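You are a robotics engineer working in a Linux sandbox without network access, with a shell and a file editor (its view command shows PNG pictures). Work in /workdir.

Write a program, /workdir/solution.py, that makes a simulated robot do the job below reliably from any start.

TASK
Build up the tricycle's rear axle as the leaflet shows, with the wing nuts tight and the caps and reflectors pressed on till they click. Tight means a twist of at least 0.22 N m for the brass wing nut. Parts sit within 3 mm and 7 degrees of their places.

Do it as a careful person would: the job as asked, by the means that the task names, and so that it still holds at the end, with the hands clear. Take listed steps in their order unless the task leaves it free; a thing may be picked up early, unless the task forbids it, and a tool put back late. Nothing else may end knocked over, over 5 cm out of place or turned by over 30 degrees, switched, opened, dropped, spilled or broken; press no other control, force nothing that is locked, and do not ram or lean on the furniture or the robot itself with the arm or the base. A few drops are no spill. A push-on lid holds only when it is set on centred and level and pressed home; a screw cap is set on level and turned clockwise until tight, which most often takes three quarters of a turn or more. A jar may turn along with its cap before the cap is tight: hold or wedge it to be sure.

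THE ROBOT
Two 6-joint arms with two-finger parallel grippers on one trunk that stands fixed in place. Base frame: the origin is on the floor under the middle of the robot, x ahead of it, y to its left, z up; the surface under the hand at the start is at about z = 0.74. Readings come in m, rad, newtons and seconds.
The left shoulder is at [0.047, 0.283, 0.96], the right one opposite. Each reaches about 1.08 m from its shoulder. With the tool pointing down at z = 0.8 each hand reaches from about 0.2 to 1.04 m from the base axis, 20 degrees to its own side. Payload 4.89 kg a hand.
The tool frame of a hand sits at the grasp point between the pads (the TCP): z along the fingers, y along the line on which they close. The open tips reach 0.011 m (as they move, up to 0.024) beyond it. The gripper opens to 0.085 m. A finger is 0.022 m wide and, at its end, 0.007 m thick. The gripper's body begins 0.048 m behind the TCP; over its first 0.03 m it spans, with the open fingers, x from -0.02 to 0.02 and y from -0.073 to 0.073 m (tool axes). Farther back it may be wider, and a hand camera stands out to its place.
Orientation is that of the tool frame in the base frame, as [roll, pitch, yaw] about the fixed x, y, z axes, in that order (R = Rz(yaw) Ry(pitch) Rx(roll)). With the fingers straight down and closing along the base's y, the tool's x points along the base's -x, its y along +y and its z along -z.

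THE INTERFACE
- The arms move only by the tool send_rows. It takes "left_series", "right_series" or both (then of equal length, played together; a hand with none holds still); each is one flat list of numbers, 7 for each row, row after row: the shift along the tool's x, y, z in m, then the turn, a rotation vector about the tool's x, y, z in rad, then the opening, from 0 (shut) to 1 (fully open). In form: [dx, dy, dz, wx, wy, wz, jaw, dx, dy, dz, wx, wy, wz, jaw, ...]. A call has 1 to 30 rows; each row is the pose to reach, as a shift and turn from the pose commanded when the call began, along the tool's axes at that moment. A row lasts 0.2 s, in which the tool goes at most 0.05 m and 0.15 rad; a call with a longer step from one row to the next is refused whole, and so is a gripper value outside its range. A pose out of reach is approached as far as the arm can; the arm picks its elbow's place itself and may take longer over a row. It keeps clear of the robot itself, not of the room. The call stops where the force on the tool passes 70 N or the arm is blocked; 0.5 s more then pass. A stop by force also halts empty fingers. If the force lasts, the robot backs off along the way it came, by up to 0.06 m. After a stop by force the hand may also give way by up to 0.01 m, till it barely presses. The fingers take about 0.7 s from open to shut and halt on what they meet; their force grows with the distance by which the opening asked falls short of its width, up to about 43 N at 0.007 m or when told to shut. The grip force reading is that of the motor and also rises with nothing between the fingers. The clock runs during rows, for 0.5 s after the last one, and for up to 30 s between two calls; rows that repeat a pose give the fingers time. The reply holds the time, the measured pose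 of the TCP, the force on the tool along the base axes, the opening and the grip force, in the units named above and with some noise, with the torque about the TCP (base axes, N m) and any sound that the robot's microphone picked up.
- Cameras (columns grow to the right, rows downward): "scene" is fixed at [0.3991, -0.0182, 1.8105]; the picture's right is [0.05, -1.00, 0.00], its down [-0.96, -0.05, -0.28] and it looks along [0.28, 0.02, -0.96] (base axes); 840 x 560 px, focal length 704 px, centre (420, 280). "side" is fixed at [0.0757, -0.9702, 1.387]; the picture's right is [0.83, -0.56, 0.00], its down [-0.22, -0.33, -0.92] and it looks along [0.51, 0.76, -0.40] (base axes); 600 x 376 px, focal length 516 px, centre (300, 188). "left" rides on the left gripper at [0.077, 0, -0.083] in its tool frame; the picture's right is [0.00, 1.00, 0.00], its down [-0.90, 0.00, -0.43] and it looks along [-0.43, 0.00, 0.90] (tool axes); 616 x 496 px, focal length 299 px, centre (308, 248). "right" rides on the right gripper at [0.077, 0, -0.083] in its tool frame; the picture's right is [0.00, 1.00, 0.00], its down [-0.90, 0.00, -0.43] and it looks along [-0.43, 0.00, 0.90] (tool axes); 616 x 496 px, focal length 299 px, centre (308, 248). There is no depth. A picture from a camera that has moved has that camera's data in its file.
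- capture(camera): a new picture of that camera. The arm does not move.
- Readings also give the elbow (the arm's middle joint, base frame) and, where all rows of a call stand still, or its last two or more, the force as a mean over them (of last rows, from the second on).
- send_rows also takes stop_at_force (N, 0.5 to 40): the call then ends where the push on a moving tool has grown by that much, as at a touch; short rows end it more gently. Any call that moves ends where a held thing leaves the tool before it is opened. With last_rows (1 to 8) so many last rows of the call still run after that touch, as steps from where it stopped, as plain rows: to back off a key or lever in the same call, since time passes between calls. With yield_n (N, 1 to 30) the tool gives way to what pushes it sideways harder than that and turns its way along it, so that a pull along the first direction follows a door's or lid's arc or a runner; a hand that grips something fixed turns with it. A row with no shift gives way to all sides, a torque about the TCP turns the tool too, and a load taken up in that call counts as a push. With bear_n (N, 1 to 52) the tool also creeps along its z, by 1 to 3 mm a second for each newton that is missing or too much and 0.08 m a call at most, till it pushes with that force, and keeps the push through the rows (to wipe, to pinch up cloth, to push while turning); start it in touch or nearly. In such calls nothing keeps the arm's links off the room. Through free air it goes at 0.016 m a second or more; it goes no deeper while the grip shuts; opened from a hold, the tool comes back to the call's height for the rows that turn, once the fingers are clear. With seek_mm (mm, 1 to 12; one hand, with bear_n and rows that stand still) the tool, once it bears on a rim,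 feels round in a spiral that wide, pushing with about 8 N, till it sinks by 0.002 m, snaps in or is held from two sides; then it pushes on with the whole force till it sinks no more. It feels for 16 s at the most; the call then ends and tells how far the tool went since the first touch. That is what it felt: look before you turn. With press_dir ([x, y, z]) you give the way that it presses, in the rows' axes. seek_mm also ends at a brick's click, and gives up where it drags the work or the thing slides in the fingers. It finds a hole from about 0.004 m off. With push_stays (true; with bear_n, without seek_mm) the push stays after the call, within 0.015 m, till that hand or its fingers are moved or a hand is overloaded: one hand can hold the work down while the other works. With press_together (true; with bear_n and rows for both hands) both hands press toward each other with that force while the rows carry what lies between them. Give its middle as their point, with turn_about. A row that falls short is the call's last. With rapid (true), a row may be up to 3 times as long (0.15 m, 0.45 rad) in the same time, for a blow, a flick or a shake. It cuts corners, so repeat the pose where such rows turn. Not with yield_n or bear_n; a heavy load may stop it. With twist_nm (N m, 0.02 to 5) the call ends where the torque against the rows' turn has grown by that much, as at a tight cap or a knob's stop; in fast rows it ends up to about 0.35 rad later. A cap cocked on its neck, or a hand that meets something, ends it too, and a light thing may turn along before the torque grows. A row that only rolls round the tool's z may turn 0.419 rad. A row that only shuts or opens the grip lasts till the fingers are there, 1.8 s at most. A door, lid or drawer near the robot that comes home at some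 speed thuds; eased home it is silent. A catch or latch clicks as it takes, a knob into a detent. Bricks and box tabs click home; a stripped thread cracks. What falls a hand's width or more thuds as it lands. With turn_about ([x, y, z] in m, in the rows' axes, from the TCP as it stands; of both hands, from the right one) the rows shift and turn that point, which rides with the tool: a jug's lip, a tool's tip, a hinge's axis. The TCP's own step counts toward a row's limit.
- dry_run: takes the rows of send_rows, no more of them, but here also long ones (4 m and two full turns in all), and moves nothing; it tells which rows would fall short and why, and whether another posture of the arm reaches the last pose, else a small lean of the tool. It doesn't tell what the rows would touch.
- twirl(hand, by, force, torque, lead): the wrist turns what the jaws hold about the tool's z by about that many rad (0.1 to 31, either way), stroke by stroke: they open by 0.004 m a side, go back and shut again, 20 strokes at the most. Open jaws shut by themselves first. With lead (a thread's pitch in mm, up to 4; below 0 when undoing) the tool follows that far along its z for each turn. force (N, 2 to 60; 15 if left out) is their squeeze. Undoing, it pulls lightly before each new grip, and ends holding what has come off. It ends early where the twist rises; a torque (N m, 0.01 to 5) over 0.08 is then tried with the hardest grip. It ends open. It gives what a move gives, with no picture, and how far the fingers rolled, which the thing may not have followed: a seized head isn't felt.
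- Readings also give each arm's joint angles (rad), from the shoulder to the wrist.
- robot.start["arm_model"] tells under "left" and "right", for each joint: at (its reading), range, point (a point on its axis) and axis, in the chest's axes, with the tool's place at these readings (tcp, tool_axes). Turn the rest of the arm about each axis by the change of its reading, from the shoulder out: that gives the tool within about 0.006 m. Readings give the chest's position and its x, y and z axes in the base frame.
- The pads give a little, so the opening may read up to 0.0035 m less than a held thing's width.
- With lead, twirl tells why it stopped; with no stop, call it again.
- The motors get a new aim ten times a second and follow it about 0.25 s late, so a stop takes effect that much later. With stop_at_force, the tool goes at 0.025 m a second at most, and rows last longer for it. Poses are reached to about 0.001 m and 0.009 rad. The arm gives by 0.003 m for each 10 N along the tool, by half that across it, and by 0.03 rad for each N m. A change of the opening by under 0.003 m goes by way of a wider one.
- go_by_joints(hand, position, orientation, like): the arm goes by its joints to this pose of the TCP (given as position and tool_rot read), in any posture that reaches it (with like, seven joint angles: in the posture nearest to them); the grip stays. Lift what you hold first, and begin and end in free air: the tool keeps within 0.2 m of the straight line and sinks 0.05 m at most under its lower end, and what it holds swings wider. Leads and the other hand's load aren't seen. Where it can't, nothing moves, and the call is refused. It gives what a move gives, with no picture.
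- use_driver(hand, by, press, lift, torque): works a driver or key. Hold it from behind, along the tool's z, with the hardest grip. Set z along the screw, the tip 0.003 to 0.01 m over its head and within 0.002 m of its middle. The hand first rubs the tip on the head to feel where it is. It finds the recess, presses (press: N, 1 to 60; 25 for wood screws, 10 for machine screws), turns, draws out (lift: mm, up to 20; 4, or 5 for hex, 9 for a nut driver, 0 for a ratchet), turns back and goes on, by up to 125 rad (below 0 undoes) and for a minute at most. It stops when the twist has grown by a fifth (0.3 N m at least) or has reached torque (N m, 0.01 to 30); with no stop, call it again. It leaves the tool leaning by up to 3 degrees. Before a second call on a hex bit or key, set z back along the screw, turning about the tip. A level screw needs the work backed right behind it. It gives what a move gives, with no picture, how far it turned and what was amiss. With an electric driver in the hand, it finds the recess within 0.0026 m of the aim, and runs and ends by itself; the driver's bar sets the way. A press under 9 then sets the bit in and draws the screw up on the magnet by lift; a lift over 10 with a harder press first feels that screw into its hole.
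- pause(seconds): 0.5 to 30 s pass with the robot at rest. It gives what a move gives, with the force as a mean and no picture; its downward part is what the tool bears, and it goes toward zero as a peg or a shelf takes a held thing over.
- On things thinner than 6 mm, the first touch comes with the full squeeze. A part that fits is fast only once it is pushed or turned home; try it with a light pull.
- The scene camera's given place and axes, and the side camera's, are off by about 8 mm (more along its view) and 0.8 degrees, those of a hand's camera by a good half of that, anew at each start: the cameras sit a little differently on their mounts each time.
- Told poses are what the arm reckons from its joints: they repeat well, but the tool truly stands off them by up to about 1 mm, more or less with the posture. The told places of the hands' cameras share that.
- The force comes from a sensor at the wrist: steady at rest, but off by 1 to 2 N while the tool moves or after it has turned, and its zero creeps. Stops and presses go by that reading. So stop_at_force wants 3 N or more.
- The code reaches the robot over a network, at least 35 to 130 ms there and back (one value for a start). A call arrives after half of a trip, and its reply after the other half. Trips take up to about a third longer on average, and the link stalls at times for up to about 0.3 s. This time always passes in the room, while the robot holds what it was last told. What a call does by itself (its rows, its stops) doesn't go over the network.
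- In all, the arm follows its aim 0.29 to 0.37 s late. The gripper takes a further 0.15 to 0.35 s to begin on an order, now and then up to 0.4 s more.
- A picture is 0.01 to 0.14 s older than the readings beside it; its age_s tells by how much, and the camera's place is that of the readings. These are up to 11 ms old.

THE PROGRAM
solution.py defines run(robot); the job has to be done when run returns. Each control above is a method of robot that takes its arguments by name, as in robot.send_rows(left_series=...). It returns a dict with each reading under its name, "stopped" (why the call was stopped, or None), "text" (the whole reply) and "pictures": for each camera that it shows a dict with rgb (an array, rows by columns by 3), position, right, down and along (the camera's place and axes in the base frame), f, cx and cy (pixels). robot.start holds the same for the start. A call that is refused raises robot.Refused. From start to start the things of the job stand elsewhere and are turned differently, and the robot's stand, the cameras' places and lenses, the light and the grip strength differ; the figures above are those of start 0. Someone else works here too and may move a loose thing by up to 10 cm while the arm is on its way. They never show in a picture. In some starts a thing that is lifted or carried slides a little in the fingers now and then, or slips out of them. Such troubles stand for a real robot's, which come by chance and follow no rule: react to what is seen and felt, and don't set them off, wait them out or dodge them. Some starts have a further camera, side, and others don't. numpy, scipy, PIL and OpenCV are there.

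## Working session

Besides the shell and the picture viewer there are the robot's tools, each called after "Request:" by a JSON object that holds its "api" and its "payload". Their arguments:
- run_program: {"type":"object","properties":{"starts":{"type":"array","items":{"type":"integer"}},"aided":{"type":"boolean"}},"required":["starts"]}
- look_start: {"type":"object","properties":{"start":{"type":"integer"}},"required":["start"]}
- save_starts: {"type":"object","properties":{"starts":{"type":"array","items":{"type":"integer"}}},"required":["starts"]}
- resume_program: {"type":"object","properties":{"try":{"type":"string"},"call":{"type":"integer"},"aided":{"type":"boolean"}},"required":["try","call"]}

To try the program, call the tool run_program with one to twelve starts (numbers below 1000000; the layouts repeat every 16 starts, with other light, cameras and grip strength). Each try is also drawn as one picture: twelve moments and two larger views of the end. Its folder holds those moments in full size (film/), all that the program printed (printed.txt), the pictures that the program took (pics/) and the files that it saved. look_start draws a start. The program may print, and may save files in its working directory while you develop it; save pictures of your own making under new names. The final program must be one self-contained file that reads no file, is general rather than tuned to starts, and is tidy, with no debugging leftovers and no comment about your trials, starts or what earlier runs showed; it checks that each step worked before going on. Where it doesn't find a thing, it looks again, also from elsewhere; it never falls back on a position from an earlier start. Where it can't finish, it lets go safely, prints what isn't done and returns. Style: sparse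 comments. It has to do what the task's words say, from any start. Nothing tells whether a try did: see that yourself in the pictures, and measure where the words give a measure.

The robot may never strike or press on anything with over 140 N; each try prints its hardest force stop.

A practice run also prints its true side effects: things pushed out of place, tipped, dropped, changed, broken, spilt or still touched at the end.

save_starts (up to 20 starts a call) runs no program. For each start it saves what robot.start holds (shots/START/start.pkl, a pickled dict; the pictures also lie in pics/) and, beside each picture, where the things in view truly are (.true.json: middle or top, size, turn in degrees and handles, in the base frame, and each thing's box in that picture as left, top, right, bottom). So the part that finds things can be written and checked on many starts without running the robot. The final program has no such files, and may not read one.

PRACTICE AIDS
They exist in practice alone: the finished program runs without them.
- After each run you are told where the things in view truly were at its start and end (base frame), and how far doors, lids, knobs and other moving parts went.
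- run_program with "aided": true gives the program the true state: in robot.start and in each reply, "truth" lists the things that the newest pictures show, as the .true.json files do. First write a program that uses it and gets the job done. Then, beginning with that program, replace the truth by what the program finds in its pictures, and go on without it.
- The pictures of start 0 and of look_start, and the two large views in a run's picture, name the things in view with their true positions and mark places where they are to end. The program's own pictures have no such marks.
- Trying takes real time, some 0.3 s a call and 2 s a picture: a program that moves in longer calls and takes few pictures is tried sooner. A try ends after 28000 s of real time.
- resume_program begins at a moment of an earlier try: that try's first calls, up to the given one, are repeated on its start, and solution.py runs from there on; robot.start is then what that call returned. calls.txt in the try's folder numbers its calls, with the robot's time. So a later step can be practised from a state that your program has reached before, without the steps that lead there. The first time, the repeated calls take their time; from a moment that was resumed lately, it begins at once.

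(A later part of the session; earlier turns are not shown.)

```bash
cd /workdir && cat src/10_model.py src/20_parts.py src/50_hand.py
```

```text
"""Builds up the tricycle's rear axle in the order of the leaflet.

All planning is in the bench frame: its origin is on the bench top under the middle of the
axle stand, x points away from the robot and y runs along the axle. Each hand finds that
frame, and its own camera's seat, from the screws that hold the fixtures down.
"""
import functools
import itertools
import re
from collections import Counter, namedtuple

import cv2
import numpy as np
from scipy import ndimage
from scipy.optimize import least_squares
from scipy.spatial.transform import Rotation

X, Y, Z = np.eye(3)
DOWN = np.diag([-1.0, 1.0, -1.0])
OPEN = 0.085
norm = np.linalg.norm


class GiveUp(Exception):
    """The job cannot go on."""


class Retry(Exception):
    """This attempt at a part has failed; the part has to be found again."""


class Moved(Retry):
    """The part has moved, through no fault of the grip that was chosen."""


def mm(*values):
    return np.array(values, float) / 1000


def unit(v):
    return v / max(norm(v), 1e-12)


def cross(a, b):
    return np.array([a[1] * b[2] - a[2] * b[1], a[2] * b[0] - a[0] * b[2], a[0] * b[1] - a[1] * b[0]])


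def exp(w):
    return cv2.Rodrigues(np.asarray(w, float))[0]


def log(R):
    return Rotation.from_matrix(R).as_rotvec()


def turn(axis, degrees):
    return exp(axis * np.radians(degrees))


def angle(a, b):
    return np.degrees(np.arccos(np.clip(unit(a) @ unit(b), -1, 1)))


def swing(a, b):
    """Rotation vector of the least turn from direction a to direction b."""
    axis = cross(a, b)
    if norm(axis) < 1e-9:
        axis = cross(a, X if abs(a[0]) < 0.9 else Y)
    return unit(axis) * np.radians(angle(a, b))


def tool(yaw, tilt):
    """Fingers down and turned by yaw, then tipped away from the camera's side by tilt."""
    return turn(Z, yaw) @ turn(Y, -tilt) @ DOWN


class Pose(namedtuple('Pose', 'p R')):
    def __matmul__(self, other):
        return Pose(self.p + self.R @ other.p, self.R @ other.R)

    def __invert__(self):
        return Pose(-self.R.T @ self.p, self.R.T)

    def __call__(self, points):
        return points @ self.R.T + self.p

    @property
    def z(self):
        return self.R[:, 2]

    def shifted(self, shift):
        return Pose(self.p + shift, self.R)

    def spun(self, degrees):
        return Pose(self.p, self.R @ turn(Z, degrees))


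def facing(p, z):
    """The pose with this z axis and a level y axis."""
    y = unit(cross(Z, z) if abs(z[2]) < 0.999 else cross(z, X))
    return Pose(p, np.c_[cross(y, z), y, z])


def lattice(*axes):
    return np.array(list(itertools.product(*axes)), float)


def box(x, y, z):
    return mm(sorted(x), sorted(y), sorted(z)).T


def pair(x, y, z):
    return [box(x, y, z), box(x, (-y[0], -y[1]), z)]


# ---------------------------------------------------------------- the work station

BENCH = box((-224, 290), (-1500, 428), (-45, 0))
SCREWS = np.vstack([
    lattice((-176, -84), (-403, -247), (9,)),
    lattice((-176, -138), (-203, 203), (9,)),
    lattice((-3, 103), (-379, -321, 321, 379), (9,)),
    lattice((-175, -105), (247, 403), (9,)),
    lattice((-58, 58), (-73, 73), (12,))]) / 1000
WOODEN = [
    BENCH,
    box((-183, -131), (-210, 210), (0, 8)),
    box((-183, -77), (-410, -240), (0, 8)),
    box((-182, -98), (240, 410), (0, 8)),
    box((-160, -120), (281, 289), (8, 21)),
    box((-160, -120), (361, 369), (8, 21)),
    box((-109, -91), (-284, -266), (8, 30)),
    box((-109, -91), (-384, -366), (8, 30)),
    box((-167, -149), (-276, -264), (8, 13)),
    box((-167, -149), (-386, -374), (8, 13)),
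    *pair((-168, -146), (32, 48), (8, 12)),
    *pair((-166, -148), (84, 96), (8, 13)),
    *pair((-166, -148), (124, 136), (8, 13)),
    *pair((-170, -144), (172, 188), (8, 12)),
    *pair((-10, 110), (315, 385), (0, 8)),
    *pair((12, 88), (329, 371), (8, 32)),
    *pair((2, 98), (339, 361), (8, 20)),
    box((-65, 65), (-80, 80), (0, 11)),
    box((-35, 35), (-55, 55), (11, 90)),
    box((88, 290), (-215, 215), (0, 82))]
FLOORS = [b for b in WOODEN if b[1, 2] < 0.0115]
DECK = box((-53, 47), (-85, 85), (88, 118))
GREY = [
    # the pegs, studs and axle of the tricycle
    *pair((-65, -53), (42, 54), (96, 108)),
    *pair((-7, 1), (54, 62), (118, 132)),
    box((-8, 2), (-175, 175), (95, 105)),
    # the wall and the leaflet
    box((290, 400), (-1500, 1000), (-45, 1000)),
    *[box((50 + 0.55 * low, 290), (-213, 213), (low, high))
      for low, high in itertools.pairwise([*range(80, 160, 10), *range(160, 361, 25)])],
    # the seat post, saddle and leaflet of the next job
    box((-139, -104), (-638, -480), (0, 5)),
    box((-104, 80), (-575, -545), (0, 5)),
    box((-59, -34), (-573, -548), (0, 85)),
    box((-142, 100), (-1000, -668), (0, 60)),
    *[box((80 + 33 * k, 290), (-1100, -620), (60 * k, 60 + 60 * k)) for k in range(5)]]
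FIXTURES = WOODEN + [DECK] + GREY
OFF_BENCH = [box((-400, -224), (-700, 600), (0, 0)), box((-400, 290), (428, 600), (0, 0))]
GREY_BODIES = [lattice(*[np.linspace(low, high, int((high - low) / 0.06) + 2) for low, high in b.T])
               for b in GREY + OFF_BENCH + [screw + box((-4, 4), (-4, 4), (0, 0)) for screw in SCREWS]]


def distance(points, boxes):
    """Signed distance from each point to the nearest box."""
    points, boxes = np.atleast_2d(points).astype(np.float32), np.asarray(boxes, np.float32)
    near = ((boxes[:, 0] < points.max(0) + 0.09) & (boxes[:, 1] > points.min(0) - 0.09)).all(1)
    if not near.any():
        return np.full(len(points), 0.09)
    d = [np.maximum(boxes[near, 0, i] - points[:, i, None], points[:, i, None] - boxes[near, 1, i])
         for i in range(3)]
    outside = np.sqrt(sum(np.maximum(e, 0) ** 2 for e in d))
    return (outside + np.minimum(np.maximum(np.maximum(d[0], d[1]), d[2]), 0)).min(1)


def hidden(eye, points, boxes):
    """Whether a box stands between the eye and each point."""
    rays, boxes = np.float32(points - eye + 1e-9), np.float32(np.reshape(boxes, (-1, 2, 3)) - eye)
    enter, leave = 0, 1
    for i in range(3):
        a, b = boxes[:, 0, i, None] / rays[:, i], boxes[:, 1, i, None] / rays[:, i]
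        enter, leave = np.maximum(enter, np.minimum(a, b)), np.minimum(leave, np.maximum(a, b))
    return (enter < leave).any(0)


# ---------------------------------------------------------------- the gripper's shape

def tip_reach(gap):
    """How far the fingertips stand out beyond the TCP at this opening."""
    return np.sqrt(0.05715 ** 2 - (gap / 2 - 0.0047) ** 2) - 0.0328


def rings(profile, n=24):
    """Points of a body turned about z, from (radius, z) in mm."""
    t = np.linspace(0, 2 * np.pi, n, endpoint=False)
    return np.vstack([np.c_[r * np.cos(t), r * np.sin(t), np.full(n, z)] for r, z in profile]) / 1000


PAD = lattice((-11, -5.5, 0, 5.5, 11), (0, 7), (0, -5, -10, -16)) / 1000
KNUCKLE = np.vstack([lattice((-11, 0, 11), (0, 12), (-22, -30, -38)),
                     lattice((-14, 0, 14), (0, 15, 30), (-42, -55))]) / 1000
BODY = np.vstack([lattice((-20, 0, 20), (-70, -55, -40, -20, 0, 20, 40, 55, 70), (-62, -80)) / 1000,
                  lattice((-19, 0, 19), (-50, -25, 0, 25, 50), (-48,)) / 1000,
                  lattice((-56, -35), (-18, 0, 18), (-84, -105, -126)) / 1000,
                  lattice((62, 80, 98), (-16, 0, 16), (-81, -98, -115)) / 1000,
                  rings([(40, z) for z in (-100, -125, -150, -175, -200)], 12)])


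def fingers(points, gap):
    one = points + [0, gap / 2, tip_reach(gap)]
    return np.vstack([one, one * [1, -1, 1]])


# ---------------------------------------------------------------- the parts
# A part's z is its axis and points the way it would come off the tricycle.

Grip = namedtuple('Grip', 'R places costs width')


def round_grips(width, low, high, best, spins=(0,), slants=range(-180, 180, 15), aside=0, floor=-99):
    """Tool poses that pinch the stretch low..high of the axis, with the fingers slanted to it.

    The pads touch this far aside of the axis along x, and the fingertips stay above the floor.
    """
    width, lines = width / 1000, lattice((-aside, aside), (0,), np.linspace(low, high, 9)) / 1000
    tip, grips = tip_reach(width), []
    middles = lattice((-10, -8, -4, 0, 4, 8, 10), (0,), (2, -0.3, -2.5, -3.5, -4.5, -8)) / 1000 + tip * Z
    for spin, slant in itertools.product(spins, slants):
        R = turn(Z, spin) @ tool(0, slant)
        places = lines.mean(0) - middles @ R.T
        on_pad = (lines - places[:, None]) @ R
        inside = np.minimum(0.011 - abs(on_pad[..., 0]), tip - on_pad[..., 2])
        hold = np.sqrt(np.clip((inside - min(0.001, (high - low) / 8000)) / 0.003, 0, 1)).reshape(-1, 2, 9).mean(2).min(1)
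        costs = 5 * (1 - hold) + 30 * abs(middles[:, 0]) + (spin % 90 > 0)
        if high - low < 3 and abs(R[2, 2]) > 0.9:
            costs += 2  # level fingertips tend to ride up onto a thin disc
        if best is not None:
            costs += min(abs(slant - best), 15 + abs(slant + best)) / 40
        fine = (hold > min(0.4, (high - low) / 20)) & (places[:, 2] + (fingers(PAD, width) @ R[2]).min() > floor / 1000)
        if fine.any():
            grips.append(Grip(R, places[fine], costs[fine], width))
    return grips


def flat_grips(width, *depths):
    """Tool poses that pinch the end faces, with the fingertips this far short of the axis."""
    middles = np.outer(mm(*depths) + tip_reach(width / 1000), Z)
    return [Grip(R, -middles @ R.T, 0.3 * np.arange(len(depths)), width / 1000)
            for R in (turn(X, 90), turn(X, 90) @ turn(Z, 180))]


def spread(grips, xs):
    """The same grips at several places along the part's x."""
    return [grip._replace(places=grip.places + x * X, costs=grip.costs + 25 * abs(x)) for grip in grips for x in xs]


def wing(side):
    outline = ((7.5, 3), (19, 7.2), (20.4, 9.4), (20.4, 19.3), (18.8, 21.9), (15.5, 22.4), (12.3, 20.8), (6.5, 10.7))
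    return np.array([(side * r, y, z) for r, z in outline for y in (-2, 2)]) / 1000


class Shape:
    """pieces: convex point sets; rims: (radius, z) of the circles on its end faces, in mm;
    spins: the turns about z that leave it the same; bore: radius of the hole through it."""

    def __init__(self, name, colour, pieces, rims, grips, spins=range(0, 360, 15), reversible=False, bore=0, cells=None):
        self.name, self.colour, self.pieces, self.grips = name, colour, pieces, grips
        self.spins, self.reversible, self.cells = spins, reversible, cells or pieces
        self.rims = [rings([rim]) for rim in rims]
        self.bore = [rings([rim]) for rim in rims if rim[0] == bore]
        self.points, self.cloud = np.vstack(pieces), np.vstack(self.cells)
        self.middle = (self.points.min(0) + self.points.max(0)) / 2
        self.radius = norm(self.points - self.middle, axis=1).max()

    def boxes(self, pose):
        return [np.array([cell.min(0), cell.max(0)]) for cell in map(pose, self.cells)]

    def rests(self, pose, boxes):
        return distance(pose(np.vstack([self.cloud, self.middle])), boxes).min() < 0.004 + self.radius / 10


TYRE = rings([(56, -11), (64, -11), (69, -8), (71.5, -3), (71.5, 3), (69, 8), (64, 11), (56, 11)], 48)
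HUB = rings([(12, -19), (12, 19)])
SPACER = Shape('spacer', 'black', [rings([(8.5, -12), (8.5, 12)])], lattice((5.7, 8.5), (-12, 12)),
               round_grips(17, -12, 12, -90) + flat_grips(24, -7, -3, 0), reversible=True)
WASHER = Shape('washer', 'brass', [rings([(14, -1.25), (14, 1.25)])], lattice((5.85,), (-1.25, 1.25)),
               round_grips(28, -1.2, 1.2, -75) + flat_grips(2.5, -3, 3, 7), reversible=True, bore=5.85)
WHEEL = Shape('wheel', 'wheel', [TYRE, HUB], [*lattice((5.7, 12), (-19, 19)), (56, -11), (56, 11)],
              flat_grips(22, 51) + round_grips(24, 10, 19, 0, slants=range(-45, 46, 15), floor=6), reversible=True,
              cells=[HUB, rings([(52, -4), (52, 4)])]
              + [TYRE.reshape(-1, 48, 3)[:, [k - 4, k - 2, k]].reshape(-1, 3) for k in range(0, 48, 4)])
PIN = Shape('linch pin', 'steel',
            [rings([(3.3, 10.5), (4.5, 14.5), (4.5, 19.5), (3.6, 20.5)]), rings([(4.5, -1.5), (4.5, 7), (3.3, 10.5)]),
             rings([(0.8, -20.5), (2, -17), (2, -1.5)])], [],
            round_grips(9, -1, 20, 15) + round_grips(9, 13, 20, 180, slants=(-75, -60, -45, 45, 60, 75)))
CAP = Shape('cap', 'cream', [rings([(13, -9.5), (13, 4.5), (11.5, 7.5), (7, 9.5)])], [(5.7, -9.5), (13, -9.5)],
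            round_grips(26, -9, 6, -75) + flat_grips(19, -8, -4))
TREAD = Shape('tread', 'black', [lattice((-78, 78), (-28, 28), (-3, 3)) / 1000], [],
              spread(round_grips(56, -3, 3, 0, slants=range(-45, 46, 15)), mm(0, -30, 30, -60, 60)),
              (0, 180), cells=[lattice((x, x + 26), (-28, 0, 28), (-3, 3)) / 1000 for x in range(-78, 78, 26)])
REFLECTOR = Shape('reflector', 'orange', [rings([(12.5, -5.5), (12.5, 4.5), (11, 5.5)])],
                  [(3.2, -5.5), (12.5, -5.5), (12.3, 4.7)], round_grips(25, -5, 4, -60) + flat_grips(11, -4, 3))
NUT = Shape('wing nut', 'brass', [rings([(8.5, 0), (7.2, 10.7)]), wing(1), wing(-1)],
            [(4, 0), (8.5, 0), (4, 10.7), (7.2, 10.7)],
            round_grips(17, 0, 10.5, None, (-20, 0, 20), np.arange(-60, 61, 7.5))
            + round_grips(40.8, 9.5, 19.5, None, (72, 90, 108), np.arange(-180, 180, 7.5), aside=15), (0, 180), bore=4)


class Part:
    """A part, the place it is kept in, its place on the tricycle, and how far it slides on to get there."""

    def __init__(self, shape, side, store, home, run):
        self.shape, self.store, self.home, self.run = shape, store, home, run / 1000
        self.name = {1: 'left ', 0: '', -1: 'right '}[side] + shape.name
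        self.pose, self.done, self.doubted, self.props = store, False, False, 0
        self.failures, self.pushes, self.stops = [], [], []

    def sits(self, pose):
        """Whether it is far enough on in this pose to stay there by itself."""
        offset, length = (~self.home)(pose.p), np.ptp(self.shape.points[:, 2])
        reach = self.run + 0.001 if self.shape is NUT else max(0.004, self.run - 0.75 * length - 0.003)
        return norm(offset[:2]) < 0.006 and -0.008 < offset[2] < reach


def leaflet():
    def on_axle(shape, sides, store, y, run):
        return [Part(shape, s, facing(mm(*store) * [1, s, 1], s * Y), facing(mm(-3, s * y, 100), s * Y), run) for s in sides]

    return [
        *on_axle(SPACER, (-1, 1), (-157, 40, 17.2), 97, 90),
        *on_axle(WASHER, (1, -1), (-157, 90, 22.5), 110.5, 66),
        *on_axle(WHEEL, (-1, 1), (50, 350, 79.3), 131, 63),
        *on_axle(WASHER, (1, -1), (-157, 130, 22.5), 151.3, 25),
        *[Part(PIN, s, facing(mm(-100, 50 * s - 325, 32), Z), facing(mm(-3, s * 158, 106.5), Z), 19) for s in (-1, 1)],
        *on_axle(CAP, (1, -1), (-157, 179.5, 21.5), 173, 11.5),
        Part(TREAD, 0, facing(mm(-140, 325, 24), Z).spun(90), facing(mm(-3, 0, 121), Z).spun(90), 13.4),
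        *[Part(NUT, s, None, facing(mm(-3, s * 58, 124), Z), 7.4) for s in (1, -1)],
        *[Part(REFLECTOR, s, facing(mm(-158, 55 * s - 325, 21), -X), facing(mm(-65, s * 48, 102), -X), 5.5) for s in (-1, 1)]]
< truncated lines 344-346 >
...----------------------------- one arm

SIDES = ('left', 1), ('right', -1)
CAMERA = mm(77, 0, -83)
UPPER_ARM, FOREARM, WRIST_ASIDE, WRIST_AHEAD, HAND_LENGTH = 0.425, 0.392, 0.134, 0.1, 0.242
BEND_LIMIT, ROLL_LIMIT = np.radians([269, 168])
HEIGHTS = mm(0, 70, *range(100, 251, 10), 270, 300, 330, 360)
GIVE = mm(0.15, 0.15, 0.3)


class Hand:
    """pose is the tool's pose as read, aim the pose that it was last told to take."""

    def __init__(self, robot, reply, name, side, frame, obstacles):
        self.robot, self.name, self.side, self.obstacles = robot, name, side, obstacles
        self.seat, self.gain = np.zeros(6), 1.0
        self.load, self.held_gap = None, 0.0
        self.reply, self.heard = reply, []
        self.set_frame(frame)
        self.opening = min(self.gap, OPEN)

    def set_frame(self, frame):
        start = self.robot.start
        self.frame, self.to_bench = frame, ~Pose(frame[:3], exp(Z * frame[3]))
        self.shoulder = self.to_bench(np.add(start['chest position'], start['arm_model'][self.name]['point'][0]))
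        self.read(self.reply)
        self.aim, self.free_moves = self.pose, 1

    def read(self, reply):
        def reading(key):
            return np.array(reply[f'{self.name}_{key}'])

        self.reply, self.stopped = reply, reply['stopped']
        self.pose = self.to_bench @ Pose(reading('position'), Rotation.from_euler('xyz', reading('tool_rot')).as_matrix())
        self.force = self.to_bench.R @ reading('contact_force')
        self.torque = self.to_bench.R @ reading('wrist_torque')
        self.gap = float(reading('finger_gap'))
        self.heard += re.findall('snap|pop', ' '.join(re.findall('^heard.*', reply['text'], re.M)))

    def look(self):
        view = View(self.robot.capture(camera=self.name)['pictures'][self.name], self.frame, self.seat, self.gain)
        view.no_finger = view.mask([finger for points in (PAD, np.vstack([PAD[PAD[:, 2] < -0.012], KNUCKLE]))
                                    for finger in np.split(self.pose(fingers(points, self.gap)), 2)], 0.001)
        return view

    # -- what the arm can do

    def wrist(self, p, pointing):
        """The wrist's centre, the normal of the arm's plane and the axis of the middle wrist joint."""
        centre = p - HAND_LENGTH * pointing
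        x, y, _ = centre - self.shoulder
        heading = np.arctan2(y, x) + self.side * np.arcsin(min(1, WRIST_ASIDE / np.hypot(x, y)))
        inward = self.side * np.array([np.sin(heading), -np.cos(heading), 0])
        return centre, inward, -self.side * unit(cross(pointing, inward))

    def roll(self, pose):
        ahead = self.wrist(pose.p, pose.z)[2] @ pose.R
        return np.arctan2(ahead[1], -ahead[0])

    def spare_reach(self, pose):
        """How much farther the arm could stretch; below zero if it cannot take this pose."""
        centre, inward, ahead = self.wrist(pose.p, pose.z)
        arm = centre - WRIST_AHEAD * ahead - WRIST_ASIDE * inward - self.shoulder
        stretch = norm(arm)
        if stretch < 0.25 or centre[2] < 0.1 or not -0.8 < inward @ pose.z < 0.95:
            return -1.0
        fold = np.arccos(min(1, (stretch ** 2 + FOREARM ** 2 - UPPER_ARM ** 2) / (2 * stretch * FOREARM)))
        bend = np.arccos(arm[2] / stretch) + fold + np.arcsin(0.999 * ahead[2])
        if bend > BEND_LIMIT or ahead @ pose.R[:, 0] > -np.cos(ROLL_LIMIT):
            return -1.0
        return UPPER_ARM + FOREARM - 0.0008 - stretch

    def clearance(self, places, R, gap, boxes, load=None):
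        """Least room round the hand, the wrist and the load, for each place of the TCP."""
        places = np.atleast_2d(places)
        centre, inward, ahead = self.wrist(places[0], R[:, 2])
        root = centre - WRIST_AHEAD * ahead - WRIST_ASIDE * inward
        links = np.vstack([centre + np.outer([0, -0.05, -0.11], ahead), root + np.outer([0.07, -0.01], inward),
                           root + np.outer([0.07, 0.14], unit(self.shoulder - root))])
        groups = [(fingers(PAD, gap), 0), (fingers(KNUCKLE, gap), 0.002), (BODY, 0.005), ((links - places[0]) @ R, 0.06)]
        if load is not None:
            groups.append((load, 0))
        return np.min([distance(np.vstack(places[:, None] + points @ R.T), boxes).reshape(len(places), -1).min(1) - margin
                       for points, margin in groups], 0)

    def within_reach(self, pose):
        """The pose, drawn in toward the shoulder as far as need be."""
        inward = unit((self.shoulder - pose.p) * [1, 1, 0])
        steps = (pose.shifted(inward * d) for d in np.arange(0, 0.3, 0.003))
        return next((step for step in steps if self.spare_reach(step) > 0), pose)

    def leg(self, start, end):
        """Poses along a straight line, a row apart, with the wrist rolling the way it is free to."""
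        lean = [swing(-Z, start.z), swing(-Z, end.z)]
        roll = [self.roll(start), self.roll(end)]

        def pose(t):
            p = start.p + t * (end.p - start.p)
            z = exp(lean[0] + t * (lean[1] - lean[0])) @ -Z
            x = exp(z * (roll[0] + t * (roll[1] - roll[0]))) @ -self.wrist(p, z)[2]
            return Pose(p, np.c_[x, cross(z, x), z])

        ts = np.linspace(0, 1, 25)
        coarse = [pose(t) for t in ts]
        stride = 0.045 if self.load is None else 0.02
        steps = [max(norm(b.p - a.p) / stride, norm(log(a.R.T @ b.R)) / 0.13, 1e-6) for a, b in zip(coarse, coarse[1:])]
        along = np.r_[0, np.cumsum(steps)]
        return [pose(t) for t in np.interp(np.linspace(0, along[-1], int(along[-1]) + 2)[1:], along, ts)]

    def room(self, a, b, gap, boxes):
        """Least room on the step from one pose to the next."""
        return self.clearance(np.linspace(b.p, a.p, 5)[:4], b.R, gap, boxes, self.load).min()

    def route(self, goal, gap, boxes):
        """The lowest way up, across and down that keeps clear of everything."""
        def passable(start, end, need):
            leg = self.leg(start, end)
            if all(self.spare_reach(b) > -0.001 and norm(log(a.R.T @ b.R)) < 0.147 and self.room(a, b, gap, boxes) > need
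                   for a, b in zip([start] + leg, leg)):
                return leg + leg[-1:]

        def exits(pose, order):
            """Poses at the height that can be got to from this one, with the way between the two."""
            room, aside = self.room(pose, pose, gap, boxes), np.sign(pose.p[1]) * Y
            need = min(margin, max(room - 0.002, min(room, 0.002) - squeeze))
            for back in backs:
                for way in (unit((self.shoulder - pose.p) * [1, 1, 0]), -pose.z, aside)[:3 if back else 1]:
                    shift = way * back + Z * max(0, height - pose.p[2] - way[2] * back)
                    stops = [pose] + [pose.shifted(way * back)] * (way is aside)
                    stops += [self.within_reach(pose.shifted(shift))] * bool(shift.any())
                    legs = [passable(a, b, need) for a, b in itertools.pairwise(stops[::order])]
                    if all(legs):
                        yield stops[-1], sum(legs, [])

        margin, detours = 0.015 if self.load is None else 0.006, (0, 0.05, 0.12, 0.2)
        heights = [height for height in HEIGHTS if not 0 < height < min(self.aim.p[2], goal.p[2])]
        for (backs, squeeze), height in itertools.product((((0,), 0.0003), (detours, 0.0003), (detours, 0.004)), heights):
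            for (a, up), (b, down) in itertools.product(exits(self.aim, 1), exits(goal, -1)):
                across = passable(a, b, margin)
                if across:
                    return up + across + down

    # -- moving

    def play(self, poses, openings=None, **options):
        rows = list(zip(poses, openings or [self.opening] * len(poses)))
        while rows:
            batch, rows, start = rows[:30], rows[30:], self.aim
            series = [np.r_[(~start)(pose.p), log(start.R.T @ pose.R), np.clip(opening / OPEN, 0, 1)]
                      for pose, opening in batch]
            try:
                self.read(self.robot.send_rows(**{f'{self.name}_series': np.ravel(series).tolist()}, **options))
            except self.robot.Refused as refusal:
                raise Retry(f'a move of the {self.name} hand was refused: {refusal}')
            self.aim, self.opening = batch[-1]
            self.follow_aim(start, options)
            if self.load is not None and self.gap < max(self.held_gap - 0.0025, 0.0005):
                raise Moved(f'the part has slipped in the {self.name} hand')
            if self.stopped and not options and (self.load is not None or 'left the tool' not in self.stopped):
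                raise Retry(f'the {self.name} hand was stopped: {self.stopped}')
            if self.stopped:
                break

    def follow_aim(self, start, options):
        """Keeps aim in step with the robot's own, which a stop or a press changes."""
        way, miss = self.aim.p - start.p, ~self.aim @ self.pose
        free = not options and norm(way) > 0.002
        if 'bear_n' in options:
            pressed = np.array(options['press_dir'])
            depth = max(0, -self.force @ self.aim.R @ pressed) * GIVE[2]
            self.aim, self.free_moves = Pose(self.pose(pressed * depth), self.aim.R), 0
        elif self.stopped and 'stop_at_force' in options and norm(log(miss.R)) < 0.03:
            self.aim = Pose(start.p + unit(way) * (unit(way) @ (self.pose.p - start.p)), self.aim.R)
            self.free_moves = min(self.free_moves, 2)
        elif self.stopped or free and (norm(miss.p) > 0.003 or norm(log(miss.R)) > 0.02):
            self.aim, self.free_moves = self.pose, 1
        elif free:
            self.free_moves = min(self.free_moves + 1, 6)
            self.aim = self.aim @ Pose(miss.p / self.free_moves, exp(log(miss.R) / max(self.free_moves, 3)))

    def travel(self, goal, opening=None):
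        """Goes by a clear way, feeling along where it is narrow; the fingers wait till they have room to move."""
        opening = self.opening if opening is None else opening
        gap, boxes = opening if self.load is None else self.gap, np.array(self.obstacles())
        poses = self.route(self.within_reach(goal), gap, boxes)
        if not poses:
            raise Retry(f'the {self.name} hand has no clear way')
        cramped = self.room(self.aim, self.aim, gap, boxes) < min(0, self.room(self.aim, self.aim, self.gap, boxes))
        steps = zip([self.aim] + poses, poses)
        for narrow, stretch in itertools.groupby(steps, lambda step: self.room(*step, gap, boxes) < 0.004):
            stretch = [pose for _, pose in stretch]
            openings = None if narrow and cramped else [opening] * len(stretch)
            self.play(stretch, openings, **({'stop_at_force': 15} if narrow else {}))
            if narrow and self.stopped:
                self.aim = self.pose
                raise Retry(f'the {self.name} hand has met something')
            if norm(self.pose.p - stretch[-1].p) > 0.015:
                break
        if 0.003 < norm(self.pose.p - poses[-1].p) < 0.015:
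            self.move(poses[-1])
        if norm(self.pose.p - poses[-1].p) > 0.008:
            raise Retry(f'the {self.name} arm has fallen short')
        if self.opening != opening:
            self.set_opening(opening)

    def line(self, goal, step):
        shift, spin = goal.p - self.aim.p, log(self.aim.R.T @ goal.R)
        n = int(max(norm(shift) / step, norm(spin) / 0.13)) + 1
        return [Pose(self.aim.p + shift * k / n, self.aim.R @ exp(spin * k / n)) for k in range(1, n + 1)]

    def move(self, goal, step=0.02):
        self.play(self.line(goal, step) + [goal])

    def shift(self, way, step=0.02):
        self.move(self.aim.shifted(way), step)

    def push(self, way, step, force):
        """Shifts the tool until it meets this force; tells whether it did."""
        self.play(self.line(self.aim.shifted(way), step), stop_at_force=force)
        return bool(self.stopped)

    def press(self, direction, force, poses=None, **options):
        """Bears on in this direction, then lets up; gives the pose reached."""
        self.play(poses or [self.aim] * 10, bear_n=force, press_dir=(direction @ self.aim.R).tolist(), **options)
        reached = self.pose
        self.play(self.line(Pose(reached.p - direction * force * 3e-5, self.aim.R), 0.005))
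        return reached

    def set_opening(self, opening):
        self.play([self.aim] * 2, [opening] * 2)

    def park(self):
        spot = Pose(mm(-260, self.side * 490, 280), tool(-self.side * 60, 10))
        if norm(self.pose.p - spot.p) > 0.02:
            self.travel(spot)

    # -- looking

    def viewpoints(self, target, nearest, boxes):
        """Poses from which the camera sees the target, with the way from the target to the camera."""
        found, sight, hazards = [], unit(np.array([-0.3, 0, 1])), self.obstacles()
        around = target + lattice((-0.012, 0.012), (-0.012, 0.012), (0.004,))
        for yaw, tilt in itertools.product(range(-150, 181, 30), (-15, 0, 15, 30, 45, 60)):
            R = tool(yaw, tilt)
            for away in nearest + np.array([0, 0.05, 0.12, 0.2]):
                pose = Pose(target - R @ (CAMERA + sight * away), R)
                if self.spare_reach(pose) > 0.005 and self.clearance(*pose, OPEN, hazards)[0] > 0.025:
                    covered = hidden(pose(CAMERA), around, boxes).mean()
                    found.append((pose, pose(CAMERA) - target, 200 * away + 100 * covered + 0.2 * abs(tilt)))
                    break
        return found

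    def calibrate(self):
        s, views, spots = self.side, [], []
        stations = [((-110, 300), 0, 25, 0.27), ((-110, 260), 85, 15, 0.23), ((-130, 260), 0, -25, 0.22),
                    ((-60, 150), -45, 25, 0.25), ((-130, 220), -95, 15, 0.2),
                    ((-130, 290), 40, 0, 0.2), ((-130, 290), -50, -15, 0.2), ((-140, 240), 0, 35, 0.2)]
        for (x, y), yaw, tilt, away in stations:
            R = tool(s * yaw, tilt)
            pose = Pose(mm(x, s * y, 10) - R @ (CAMERA + np.array([-0.43, 0, 0.9]) * away), R)
            for _ in range(20):
                if self.spare_reach(pose) < 0.01:
                    pose = pose.shifted(-0.015 * X)
                elif self.clearance(*pose, OPEN, self.obstacles())[0] < 0.03:
                    pose = pose.shifted(0.015 * Z)
            self.travel(pose, OPEN)
            view = self.look()
            if not views:
                self.gain = view.gain = view.wood_gain()
            views.append(view)
            spots.append(find_screws(view))
            if len(views) >= 5:
                frame, seat, hits = fit_screws(views, spots, self.frame, self.seat)
                if (hits >= 3).sum() >= 5:
                    self.seat = seat
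                    self.set_frame(frame)
                    return views
        raise GiveUp(f'the {self.name} camera does not find the screws of the fixtures')
```

```bash
cd /workdir && cat src/30_vision.py src/40_fit.py src/42_edges.py src/44_find.py
```

```text
# ---------------------------------------------------------------- seeing

WOOD = np.array([1.0, 0.74, 0.46], np.float32)


def ramp(value, zero, one):
    return np.clip((value - zero) / (one - zero), 0, 1)


class View:
    """A picture, with its camera's pose in the bench frame."""

    def __init__(self, picture, frame=np.zeros(4), seat=np.zeros(6), gain=1.0):
        self.raw, self.gain = picture['rgb'], gain
        axes = np.array([picture['right'], picture['down'], picture['along']]).T
        self.told = np.array(picture['position']), Rotation.from_matrix(axes).as_matrix()
        self.f = picture['f']
        self.centre = np.array([picture['cx'], picture['cy']]) - 0.5
        self.size = np.array(self.raw.shape[1::-1])
        self.no_finger = self.no_grey = self.no_brass = self.mask([])
        self.place(frame, seat)

    def place(self, frame, seat):
        """frame: the bench's x, y, z and yaw in the base frame; seat: the camera's shift and turn."""
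        o, R = self.told
        back = exp(-Z * frame[3])
        self.o, self.R = back @ (o + R @ seat[:3] - frame[:3]), back @ R @ exp(seat[3:])

    def tones(self):
        return np.log(np.float32(self.raw) + 25) @ np.float32([[0.3, 1.5, 0], [0.5, -1.5, 1], [0.2, 0, -1]])

    def hues(self):
        """Red, green over red, and blue over green."""
        r, g, b = np.moveaxis(cv2.GaussianBlur(np.float32(self.raw), (0, 0), 0.6) * self.gain, 2, 0)
        return r, (g + 3) / (r + 3), (b + 3) / (g + 3)

    def wood_gain(self):
        """Colour gains that give the bench top its usual hue."""
        top = lattice(np.arange(-0.2, 0.08, 0.01), np.arange(-0.46, 0.42, 0.01), (0,))
        rgb = np.float32(self.sample(self.raw, top))
        wood = np.median(rgb[(rgb[:, 0] > 60) & (rgb[:, 1] > 1.2 * rgb[:, 2])], 0)
        return WOOD * wood[0] / wood

    def project(self, points):
        c = (points - self.o) @ self.R
        return c[..., :2] / np.maximum(c[..., 2:], 1e-3) * self.f + self.centre

    def shows(self, uv, border=0):
        return ((uv >= border) & (uv <= self.size - 1 - border)).all(-1)

    def sample(self, image, points):
        uv = np.round(self.project(points)).astype(int)
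        inside = self.shows(uv)
        uv[~inside] = 0
        values = image[uv[..., 1], uv[..., 0]]
        values[~inside] = 0
        return values

    def rays(self, uv):
        return ((uv - self.centre) / self.f) @ self.R[:, :2].T + self.R[:, 2]

    def on_level(self, uv, z):
        ray = self.rays(uv)
        return self.o + ray * (z - self.o[2]) / min(ray[2], -1e-3)

    def mask(self, bodies, margin=0.002):
        """Zero where the picture shows one of these convex bodies."""
        mask = np.ones(self.raw.shape[:2], np.uint8)
        for points in bodies:
            depths = (points - self.o) @ self.R[:, 2]
            if depths.max() > 0.03:
                outline = cv2.convexHull(self.project(points[depths > 0.01]).round().astype(np.int32))
                cv2.fillConvexPoly(mask, outline, 0)
                cv2.polylines(mask, [outline], True, 0, int(2 * margin * self.f / depths.max()) + 1)
        return mask


def find_bench(views):
    """Rough frame of the bench, from the colours of the big parts, and how well they agree."""
    marks = [
        (lambda light, green, blue: (green < 0.5) & (blue > 0.6) & (light > 50),
         lattice((-45, -20, 15, 40), range(-77, 78, 22), (118,))),
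        (lambda light, green, blue: green > 0.55,
         np.vstack([lattice((-45, -20, 15, 40), (-100, 100), (118,)),
                    lattice((-70, 58), range(-77, 78, 22), (110,))])),
        (lambda light, green, blue: (green > 0.8) & (blue > 0.8) & (light < 100),
         np.vstack([lattice((-160, -120), (260, 300, 350, 390), (27,)),
                    lattice((20, 50, 80), (-350, 350), (146,))])),
        (lambda light, green, blue: (green < 0.6) & (blue < 0.45),
         lattice((-158,), (-388, -380, -372, -278, -270, -262), (28,)))]
    maps = [[cv2.GaussianBlur(np.float32(test(*v.hues())), (0, 0), 3) for v in views] for test, _ in marks]

    def best(xs, ys, yaws):
        origins, found = lattice(xs, ys, (0.74,)), []
        for yaw in yaws:
            score = 0
            for (_, points), images in zip(marks, maps):
                points = origins[:, None] + points / 1000 @ exp(Z * yaw).T
                seen = np.array([v.sample(image, points) for v, image in zip(views, images)])
                score += (seen.max(0) + seen.mean(0)).mean(1) / (2 * len(marks))
            found.append((np.r_[origins[score.argmax()], yaw], score.max()))
        return max(found, key=lambda f: f[1])

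    (x, y, _, yaw), _ = best(np.arange(0.55, 1.1, 0.012), np.arange(-0.35, 0.45, 0.012), np.arange(-0.4, 0.41, 0.05))
    fine = np.arange(-0.015, 0.0151, 0.003)
    return best(x + fine, y + fine, yaw + 3 * fine)


def find_screws(view):
    """Centres of the small grey spots that lie on wood."""
    grey = np.multiply(*view.hues()[1:])
    labels, _ = ndimage.label(grey > 0.78)
    spots = []
    for i, (rows, cols) in enumerate(ndimage.find_objects(labels), 1):
        corner = np.array([cols.start, rows.start]) - 5
        if not view.shows(np.array([corner, [cols.stop + 5, rows.stop + 5]])).all():
            continue
        patch = np.s_[rows.start - 5:rows.stop + 5, cols.start - 5:cols.stop + 5]
        spot = labels[patch] == i
        if not 7 <= spot.sum() <= 500:
            continue
        inner = ndimage.binary_dilation(spot, iterations=2)
        around = grey[patch][ndimage.binary_dilation(inner, iterations=2) & ~inner]
        weight = ramp(grey[patch], min(np.median(around) + 0.1, 0.75), 0.95) * inner
        if around.max() < 0.76 and around.min() > 0.3:
            spots.append(corner + ndimage.center_of_mass(weight)[::-1])
    return np.reshape(spots, (-1, 2))


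def fit_screws(views, spots, frame, seat):
    """Bench frame and camera seat that put the screws on the spots; also the hits in each view."""
    def place(v):
        for view in views:
            view.place(v[:4], v[4:])

    def offsets():
        return [(k, j, uv, (view.on_level(uv, screw[2]) - screw)[:2])
                for k, view in enumerate(views) for uv in spots[k] for j, screw in enumerate(SCREWS)]

    def misfit(v):
        place(v)
        return np.r_[np.ravel([views[k].project(SCREWS[j]) - uv for k, j, uv, _ in hits]),
                     (v[2] - 0.74) / 0.02, v[4:7] / 0.02, v[7:] / 0.04]

    v = np.r_[frame, seat]
    place(v)
    shifts = np.array([d for *_, d in offsets() if norm(d) < 0.035] + [np.zeros(2)])
    votes = np.exp(-(norm(shifts[:, None] - shifts, axis=2) / 0.007) ** 2).sum(1)
    v[:3] += exp(Z * v[3]) @ np.r_[shifts[votes.argmax()], 0]
    for radius, scale in ((0.016, 3.0), (0.006, 1.0), (0.003, 0.5)):
        place(v)
        hits = [hit for hit in offsets() if norm(hit[3]) < radius]
        v = least_squares(misfit, v, loss='soft_l1', f_scale=scale, x_scale=1e-3).x
    errors = norm(misfit(v)[:-7].reshape(-1, 2), axis=1)
    return v[:4], v[4:], np.bincount([h[0] for h, e in zip(hits, errors) if e < 1.5], minlength=len(views))


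def colour_map(view, colour):
    """How much each pixel has this colour, and how far that can be told."""
    light, green, blue = view.hues()
    grey, plain = green * blue, np.float32(view.no_finger * view.no_grey)
    glare = ramp(light, 170, 210) * ramp(green, 0.86, 0.92)
    if colour == 'brass':
        seen = np.maximum(ramp(green - blue, 0.17, 0.31) * ramp(green, 0.45, 0.55), glare * plain)
        sure = np.maximum(seen, view.no_finger * (1 - glare))
    elif colour == 'orange':
        hue = green * (1 - blue) / np.maximum(1 - grey, 0.1)
        sheen = ramp(hue, 0.45, 0.38) * ramp(hue, 0.1, 0.2) * ramp(grey, 0.8, 0.7) * ramp(light, 90, 130)
        seen = np.maximum(ramp(green - 0.08 * ramp(light, 180, 240), 0.64, 0.54) * ramp(blue, 0.55, 0.4), sheen)
        sure = np.maximum(seen, view.no_finger * (1 - glare))
    else:
        wood = cv2.medianBlur(np.uint8(100 * np.clip(grey, 0.44, 1 if colour == 'steel' else 0.6)), 71) / np.float32(100)
        seen, sure = ramp(grey - wood, 0.08, 0.2) * ramp(green, 0.7, 0.82), plain
        if colour in ('black', 'wheel'):
            seen = np.maximum(seen, ramp(75 * grey - light, -8, 4))
        if colour == 'wheel':
            seen = np.maximum(seen, ramp(blue - green, 0.05, 0.2))
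    return seen * (sure > 0) * view.no_brass, sure * view.no_brass


def hull_of(uv):
    return cv2.convexHull(uv.astype(np.float32), returnPoints=False)[:, 0]


def outside(uv, corners):
    """Distance in pixels from the convex hull of the corners, below zero within it."""
    hull = corners[hull_of(corners)]
    normals = (np.roll(hull, -1, 0) - hull)[:, ::-1] * [1, -1]
    normals /= norm(normals, axis=1, keepdims=True) + 1e-12
    return (normals @ uv.T - (normals * hull).sum(1, keepdims=True)).max(0)


class Patch:
    """The pixels of a view round the spot where a part is thought to be."""

    def __init__(self, view, shape, middle, boxes):
        self.view, self.shape = view, shape
        depth = max((middle - view.o) @ view.R[:, 2], 0.05)
        self.scale = view.f / depth
        radius = (shape.radius + 0.013) * self.scale
        self.step = int(radius / 30) + 1
        steps = np.arange(-radius, radius, self.step)
        grid = lattice(steps, steps)
        self.uv = np.round(grid[norm(grid, axis=1) < radius] + view.project(middle))
        points = view.o + view.rays(self.uv) * depth
        self.seen, sure = [view.sample(cv2.GaussianBlur(image, (0, 0), 0.35 * self.step), points)
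                           for image in colour_map(view, shape.colour)]
        standing = [b for b in boxes if b[1, 2] > middle[2] - 0.004]
        self.weight = sure * ~hidden(view.o, points, standing)

    def outline(self, pose):
        d = np.min([outside(self.uv, self.view.project(pose(piece))) for piece in self.shape.pieces], 0)
        if self.shape.bore:
            d = np.maximum(d, -np.max([outside(self.uv, self.view.project(pose(rim))) for rim in self.shape.bore], 0))
        return d

    def misfit(self, pose, blur):
        model = 0.5 - 0.5 * np.tanh(self.outline(pose) / (blur * (0.6 + 0.4 * self.step)))
        return self.weight * (model - self.seen) * (self.step / self.scale / self.shape.radius)

    def overlap(self, pose):
        d = self.outline(pose)
        model, near = self.weight * (d < 0), self.weight * (d < 0.005 * self.scale)
        return np.array([2 * model @ self.seen, model.sum() + near @ self.seen, 0.3 * (d < 0).sum()]) / len(d)


def agreement(patches, pose):
    """From 0 to 1: how well the part in this pose covers its colour in the pictures."""
    shared, both, least = sum(patch.overlap(pose) for patch in patches)
    return shared / max(both, least, 1e-9)


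def refine(patches, pose, turns):
    """The pose near this one that covers the part's colour best."""
    shape, turns = patches[0].shape, np.reshape(turns, (-1, 3))
    middle = pose(shape.middle)

    def moved(v):
        R = exp(v[3:] @ turns)
        return Pose(middle + shape.radius * v[:3] + R @ (pose.p - middle), R @ pose.R)

    def misfit(v):
        return np.concatenate([patch.misfit(moved(v), 2) for patch in patches] + [0.05 * v])

    return moved(least_squares(misfit, np.zeros(3 + len(turns)), x_scale=0.2, xtol=2e-2, ftol=3e-3, max_nfev=12).x)


def centre_of(patches, guess):
    """Where the rays through the colour's centre in each patch meet."""
    A, b = np.diag([0.001, 0.001, 0.1]), np.zeros(3)
    for patch in patches:
        mass = patch.seen ** 2 * patch.weight
        if mass.sum() > 3:
            ray = unit(patch.view.rays(mass @ patch.uv / mass.sum()))
            across = np.eye(3) - np.outer(ray, ray)
            A, b = A + across, b + across @ (patch.view.o - guess)
    return guess + np.linalg.solve(A, b)


def edge_points(view, shape, pose, boxes):
    """Points on the part's outline and rims that the view shows, with their normals in the picture."""
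    pieces = [pose(piece) for piece in shape.pieces]
    corners = [view.project(piece) for piece in pieces]
    loops = [piece[hull_of(uv)] for piece, uv in zip(pieces, corners)]
    facing_us = pose.z @ unit(view.o - pose.p)
    loops += [pose(rim) for rim in shape.rims if facing_us * np.sign(rim[0, 2] - shape.middle[2]) > 0.25]
    spacing, found = max(2, 0.07 * shape.radius * view.f / norm(view.o - pose.p)), []
    for k, loop in enumerate(loops):
        loop = np.vstack([loop, loop[:1]])
        sides = np.diff(view.project(loop), axis=0)
        along = np.r_[0, np.cumsum(norm(sides, axis=1))]
        at = np.arange(0.1, min(along[-1], 200 * spacing), spacing)
        points = np.array([np.interp(at, along, column) for column in loop.T]).T
        sides, uv = sides[np.searchsorted(along, at) - 1], view.project(points)
        shown = (view.sample(view.no_finger, points) > 0) & ~hidden(view.o, points + 0.015 * (view.o - points), boxes)
        for other in corners[:k] + corners[k + 1:] if k < len(pieces) else []:
            shown &= outside(uv, other) > 0.5
        found.append(np.c_[points, sides[:, ::-1] * [1, -1] / norm(sides, axis=1, keepdims=True)][shown])
    return np.split(np.vstack(found), [3], axis=1)


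def edge_strength(view, points, normals, offsets):
    """From 0 to 1: how plain an edge lies at each of these pixel offsets from each point."""
    across = np.r_[offsets[0] - [1.5, 1, 0.5], offsets, offsets[-1] + [0.5, 1, 1.5]]
    lines = view.project(points)[:, None] + across[:, None] * normals[:, None]
    tones = np.mean([cv2.remap(view.tones, np.float32(lines + aside * normals[:, None, ::-1] * [1, -1]), None,
                               cv2.INTER_CUBIC, borderMode=cv2.BORDER_REPLICATE) for aside in (-1, 0, 1)], 0)
    steps = norm(tones[:, 4:] - tones[:, :-4], axis=2)
    crest = steps[:, 1:-1] >= np.maximum(steps[:, 2:], steps[:, :-2])
    return crest * steps[:, 1:-1] ** 2 / (steps[:, 1:-1] ** 2 + 0.15 ** 2)


def snap(views, shape, pose, boxes, shifts=np.eye(3), turns=np.eye(3), reaches=(5, 4, 3, 2, 2, 1.5, 1.2, 1.2)):
    """Draws the pose onto the edges in the views; also gives the share of its edges that are seen."""
    shifts, turns = np.reshape(shifts, (-1, 3)), np.reshape(turns, (-1, 3)) / shape.radius
    offsets, share = np.arange(-10, 10.1, 0.5), 0
    for reach in reaches:
        middle, rows, strengths = pose(shape.middle), [], []
        for view in views:
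            points, normals = edge_points(view, shape, pose, boxes)
            if len(points):
                c = (points - view.o) @ view.R
                slope = np.c_[normals, -(normals * c[:, :2]).sum(1) / c[:, 2]] @ view.R.T * view.f / c[:, 2:]
                rows.append(np.c_[slope @ shifts.T, np.cross(points - middle, slope) @ turns.T])
                strengths.append(edge_strength(view, points, normals, offsets))
        if not rows:
            return pose, 0
        rows, likely = np.vstack(rows), np.vstack(strengths) * np.exp(-0.5 * (offsets / reach) ** 2)
        weights, share = likely.max(1), likely.max(1).mean()
        v = np.linalg.solve(rows.T * weights @ rows + 2e6 * np.eye(rows.shape[1]),
                            rows.T * weights @ offsets[likely.argmax(1)])
        R = exp(v[len(shifts):] @ turns)
        pose = Pose(middle + v[:len(shifts)] @ shifts + R @ (pose.p - middle), R @ pose.R)
    return pose, share


Fit = namedtuple('Fit', 'pose colour edges')


def socket_showing(views, shape, pose):
    """Above zero if the dark hole of a cap or reflector is at the end that this pose has it at."""
    votes = 0
    for view, end in itertools.product(views, (-1, 1) if shape in (CAP, REFLECTOR) else ()):
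        face = Pose(pose(end * shape.points[:, 2].max() * Z), pose.R)
        hole, around = [np.percentile(view.sample(view.raw, face(rings([(r, 0), (r + 1, 0)]))).sum(1), 25) + 9 for r in (1.5, 6.5)]
        votes -= end * np.clip(np.log(around / hole) - 0.15, -0.2, 0.2) * ramp(end * pose.z @ unit(view.o - face.p), 0.15, 0.6)
    return votes


def squared_up(shape, pose, within):
    """The pose with its axis upright or level, if it is nearly so."""
    axis = next((axis for axis in (Z, -Z, unit(pose.z * [1, 1, 0])) if angle(pose.z, axis) < within), pose.z)
    R = facing(pose.p, axis).R if len(shape.spins) > 2 else exp(swing(pose.z, axis)) @ pose.R
    return Pose(pose(shape.middle) - R @ shape.middle, R)


def floor_under(point):
    return np.r_[point[:2], max([0] + [b[1, 2] for b in FLOORS if ((b[0] < point) & (point < b[1]))[:2].all()])]


def resting(shape, spot, R):
    return Pose(spot - R @ shape.middle * [1, 1, 0] - Z * (shape.points @ R[2]).min(), R)


def find_pose(views, shape, middle, boxes, guesses):
    """Pose of a part that lies somehow near this spot, and how well its colour and its edges show."""
    def patches_at(spot):
        return [Patch(view, shape, spot, boxes) for view in views]

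    def trial(patches, pose, turns, bonus):
        pose, edges = snap(views, shape, pose, boxes, turns=turns)
        colour, sunk = agreement(patches, pose), ramp(distance(pose(shape.points), FLOORS).min(), -0.0012, -0.006)
        return edges + colour + 0.3 * socket_showing(views, shape, pose) - 0.3 * sunk + bonus, pose, colour, turns

    trials = [trial(patches_at(guess(shape.middle)), guess, Z, 0.1) for guess in guesses]
    for _ in range(3):
        middle = centre_of(patches_at(middle), middle)
    patches = patches_at(middle)
    for tilt in (0, 45, 90) if shape.reversible or shape is TREAD else (0, 45, 90, 125, 180):
        turns = [turn(Z, yaw) @ turn(X, tilt) for yaw in range(0, 360, 20)]
        poses = [Pose(middle - R @ shape.middle, R) for R in turns]
        costs = np.array([sum(norm(patch.misfit(pose, 3)) ** 2 for patch in patches) for pose in poses])
        dips = [k for k in costs.argsort() if costs[k] <= min(costs[k - 1], costs[k - len(costs) + 1])]
        for k in dips[:3 if tilt % 180 else 1]:
            trials.append(trial(patches, refine(patches, poses[k], np.eye(3)), np.eye(3), 0))
            if tilt % 90 == 0:
                square = refine(patches, poses[k], Z)
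                for pose in square, resting(shape, floor_under(square(shape.middle)), square.R):
                    trials.append(trial(patches, pose, Z, 0.06))
    _, pose, colour, turns = max(trials, key=lambda trial: trial[0])
    if socket_showing(views, shape, pose) < -0.05:
        pose = pose @ Pose(np.zeros(3), DOWN)
    pose, edges = snap(views, shape, pose, boxes, turns=turns)
    return Fit(squared_up(shape, pose, 4), colour, edges)


CHART = lattice(range(-224, 290, 4), range(-660, 430, 4), (12, 128)).reshape(129, -1, 2, 3) / 1000


def chart_of(views, shape, boxes):
    """For each place just above the bench and the fixtures: how much of the part's colour it shows, and how well."""
    chart, rests = np.zeros((2, CHART.size // 3)), distance(CHART.reshape(-1, 3) - 0.014 * Z, FIXTURES) < 0
    points, grown = CHART.reshape(-1, 3)[rests], np.array(boxes) + [mm(-3, -3, -3), mm(3, 3, 1)]
    for view in views:
        seen, sure = colour_map(view, shape.colour)
        share = view.sample(sure, points) * ~hidden(view.o, points, grown) / norm(points - view.o, axis=1) ** 2
        chart[:, rests] += share * view.sample(cv2.blur(seen ** 2, (3, 3)), points), share
    return chart.reshape(2, *CHART.shape[:3])


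def likely_spots(chart, shape):
    total, weight = [cv2.GaussianBlur(layer, (0, 0), shape.radius / 0.016) for layer in chart]
    score = total / (weight + 3)
    peaks = (score == ndimage.maximum_filter(score, (11, 11, 1))) & (score > 0.12)
    return sorted(zip(score[peaks], CHART[peaks]), key=lambda peak: -peak[0])
```

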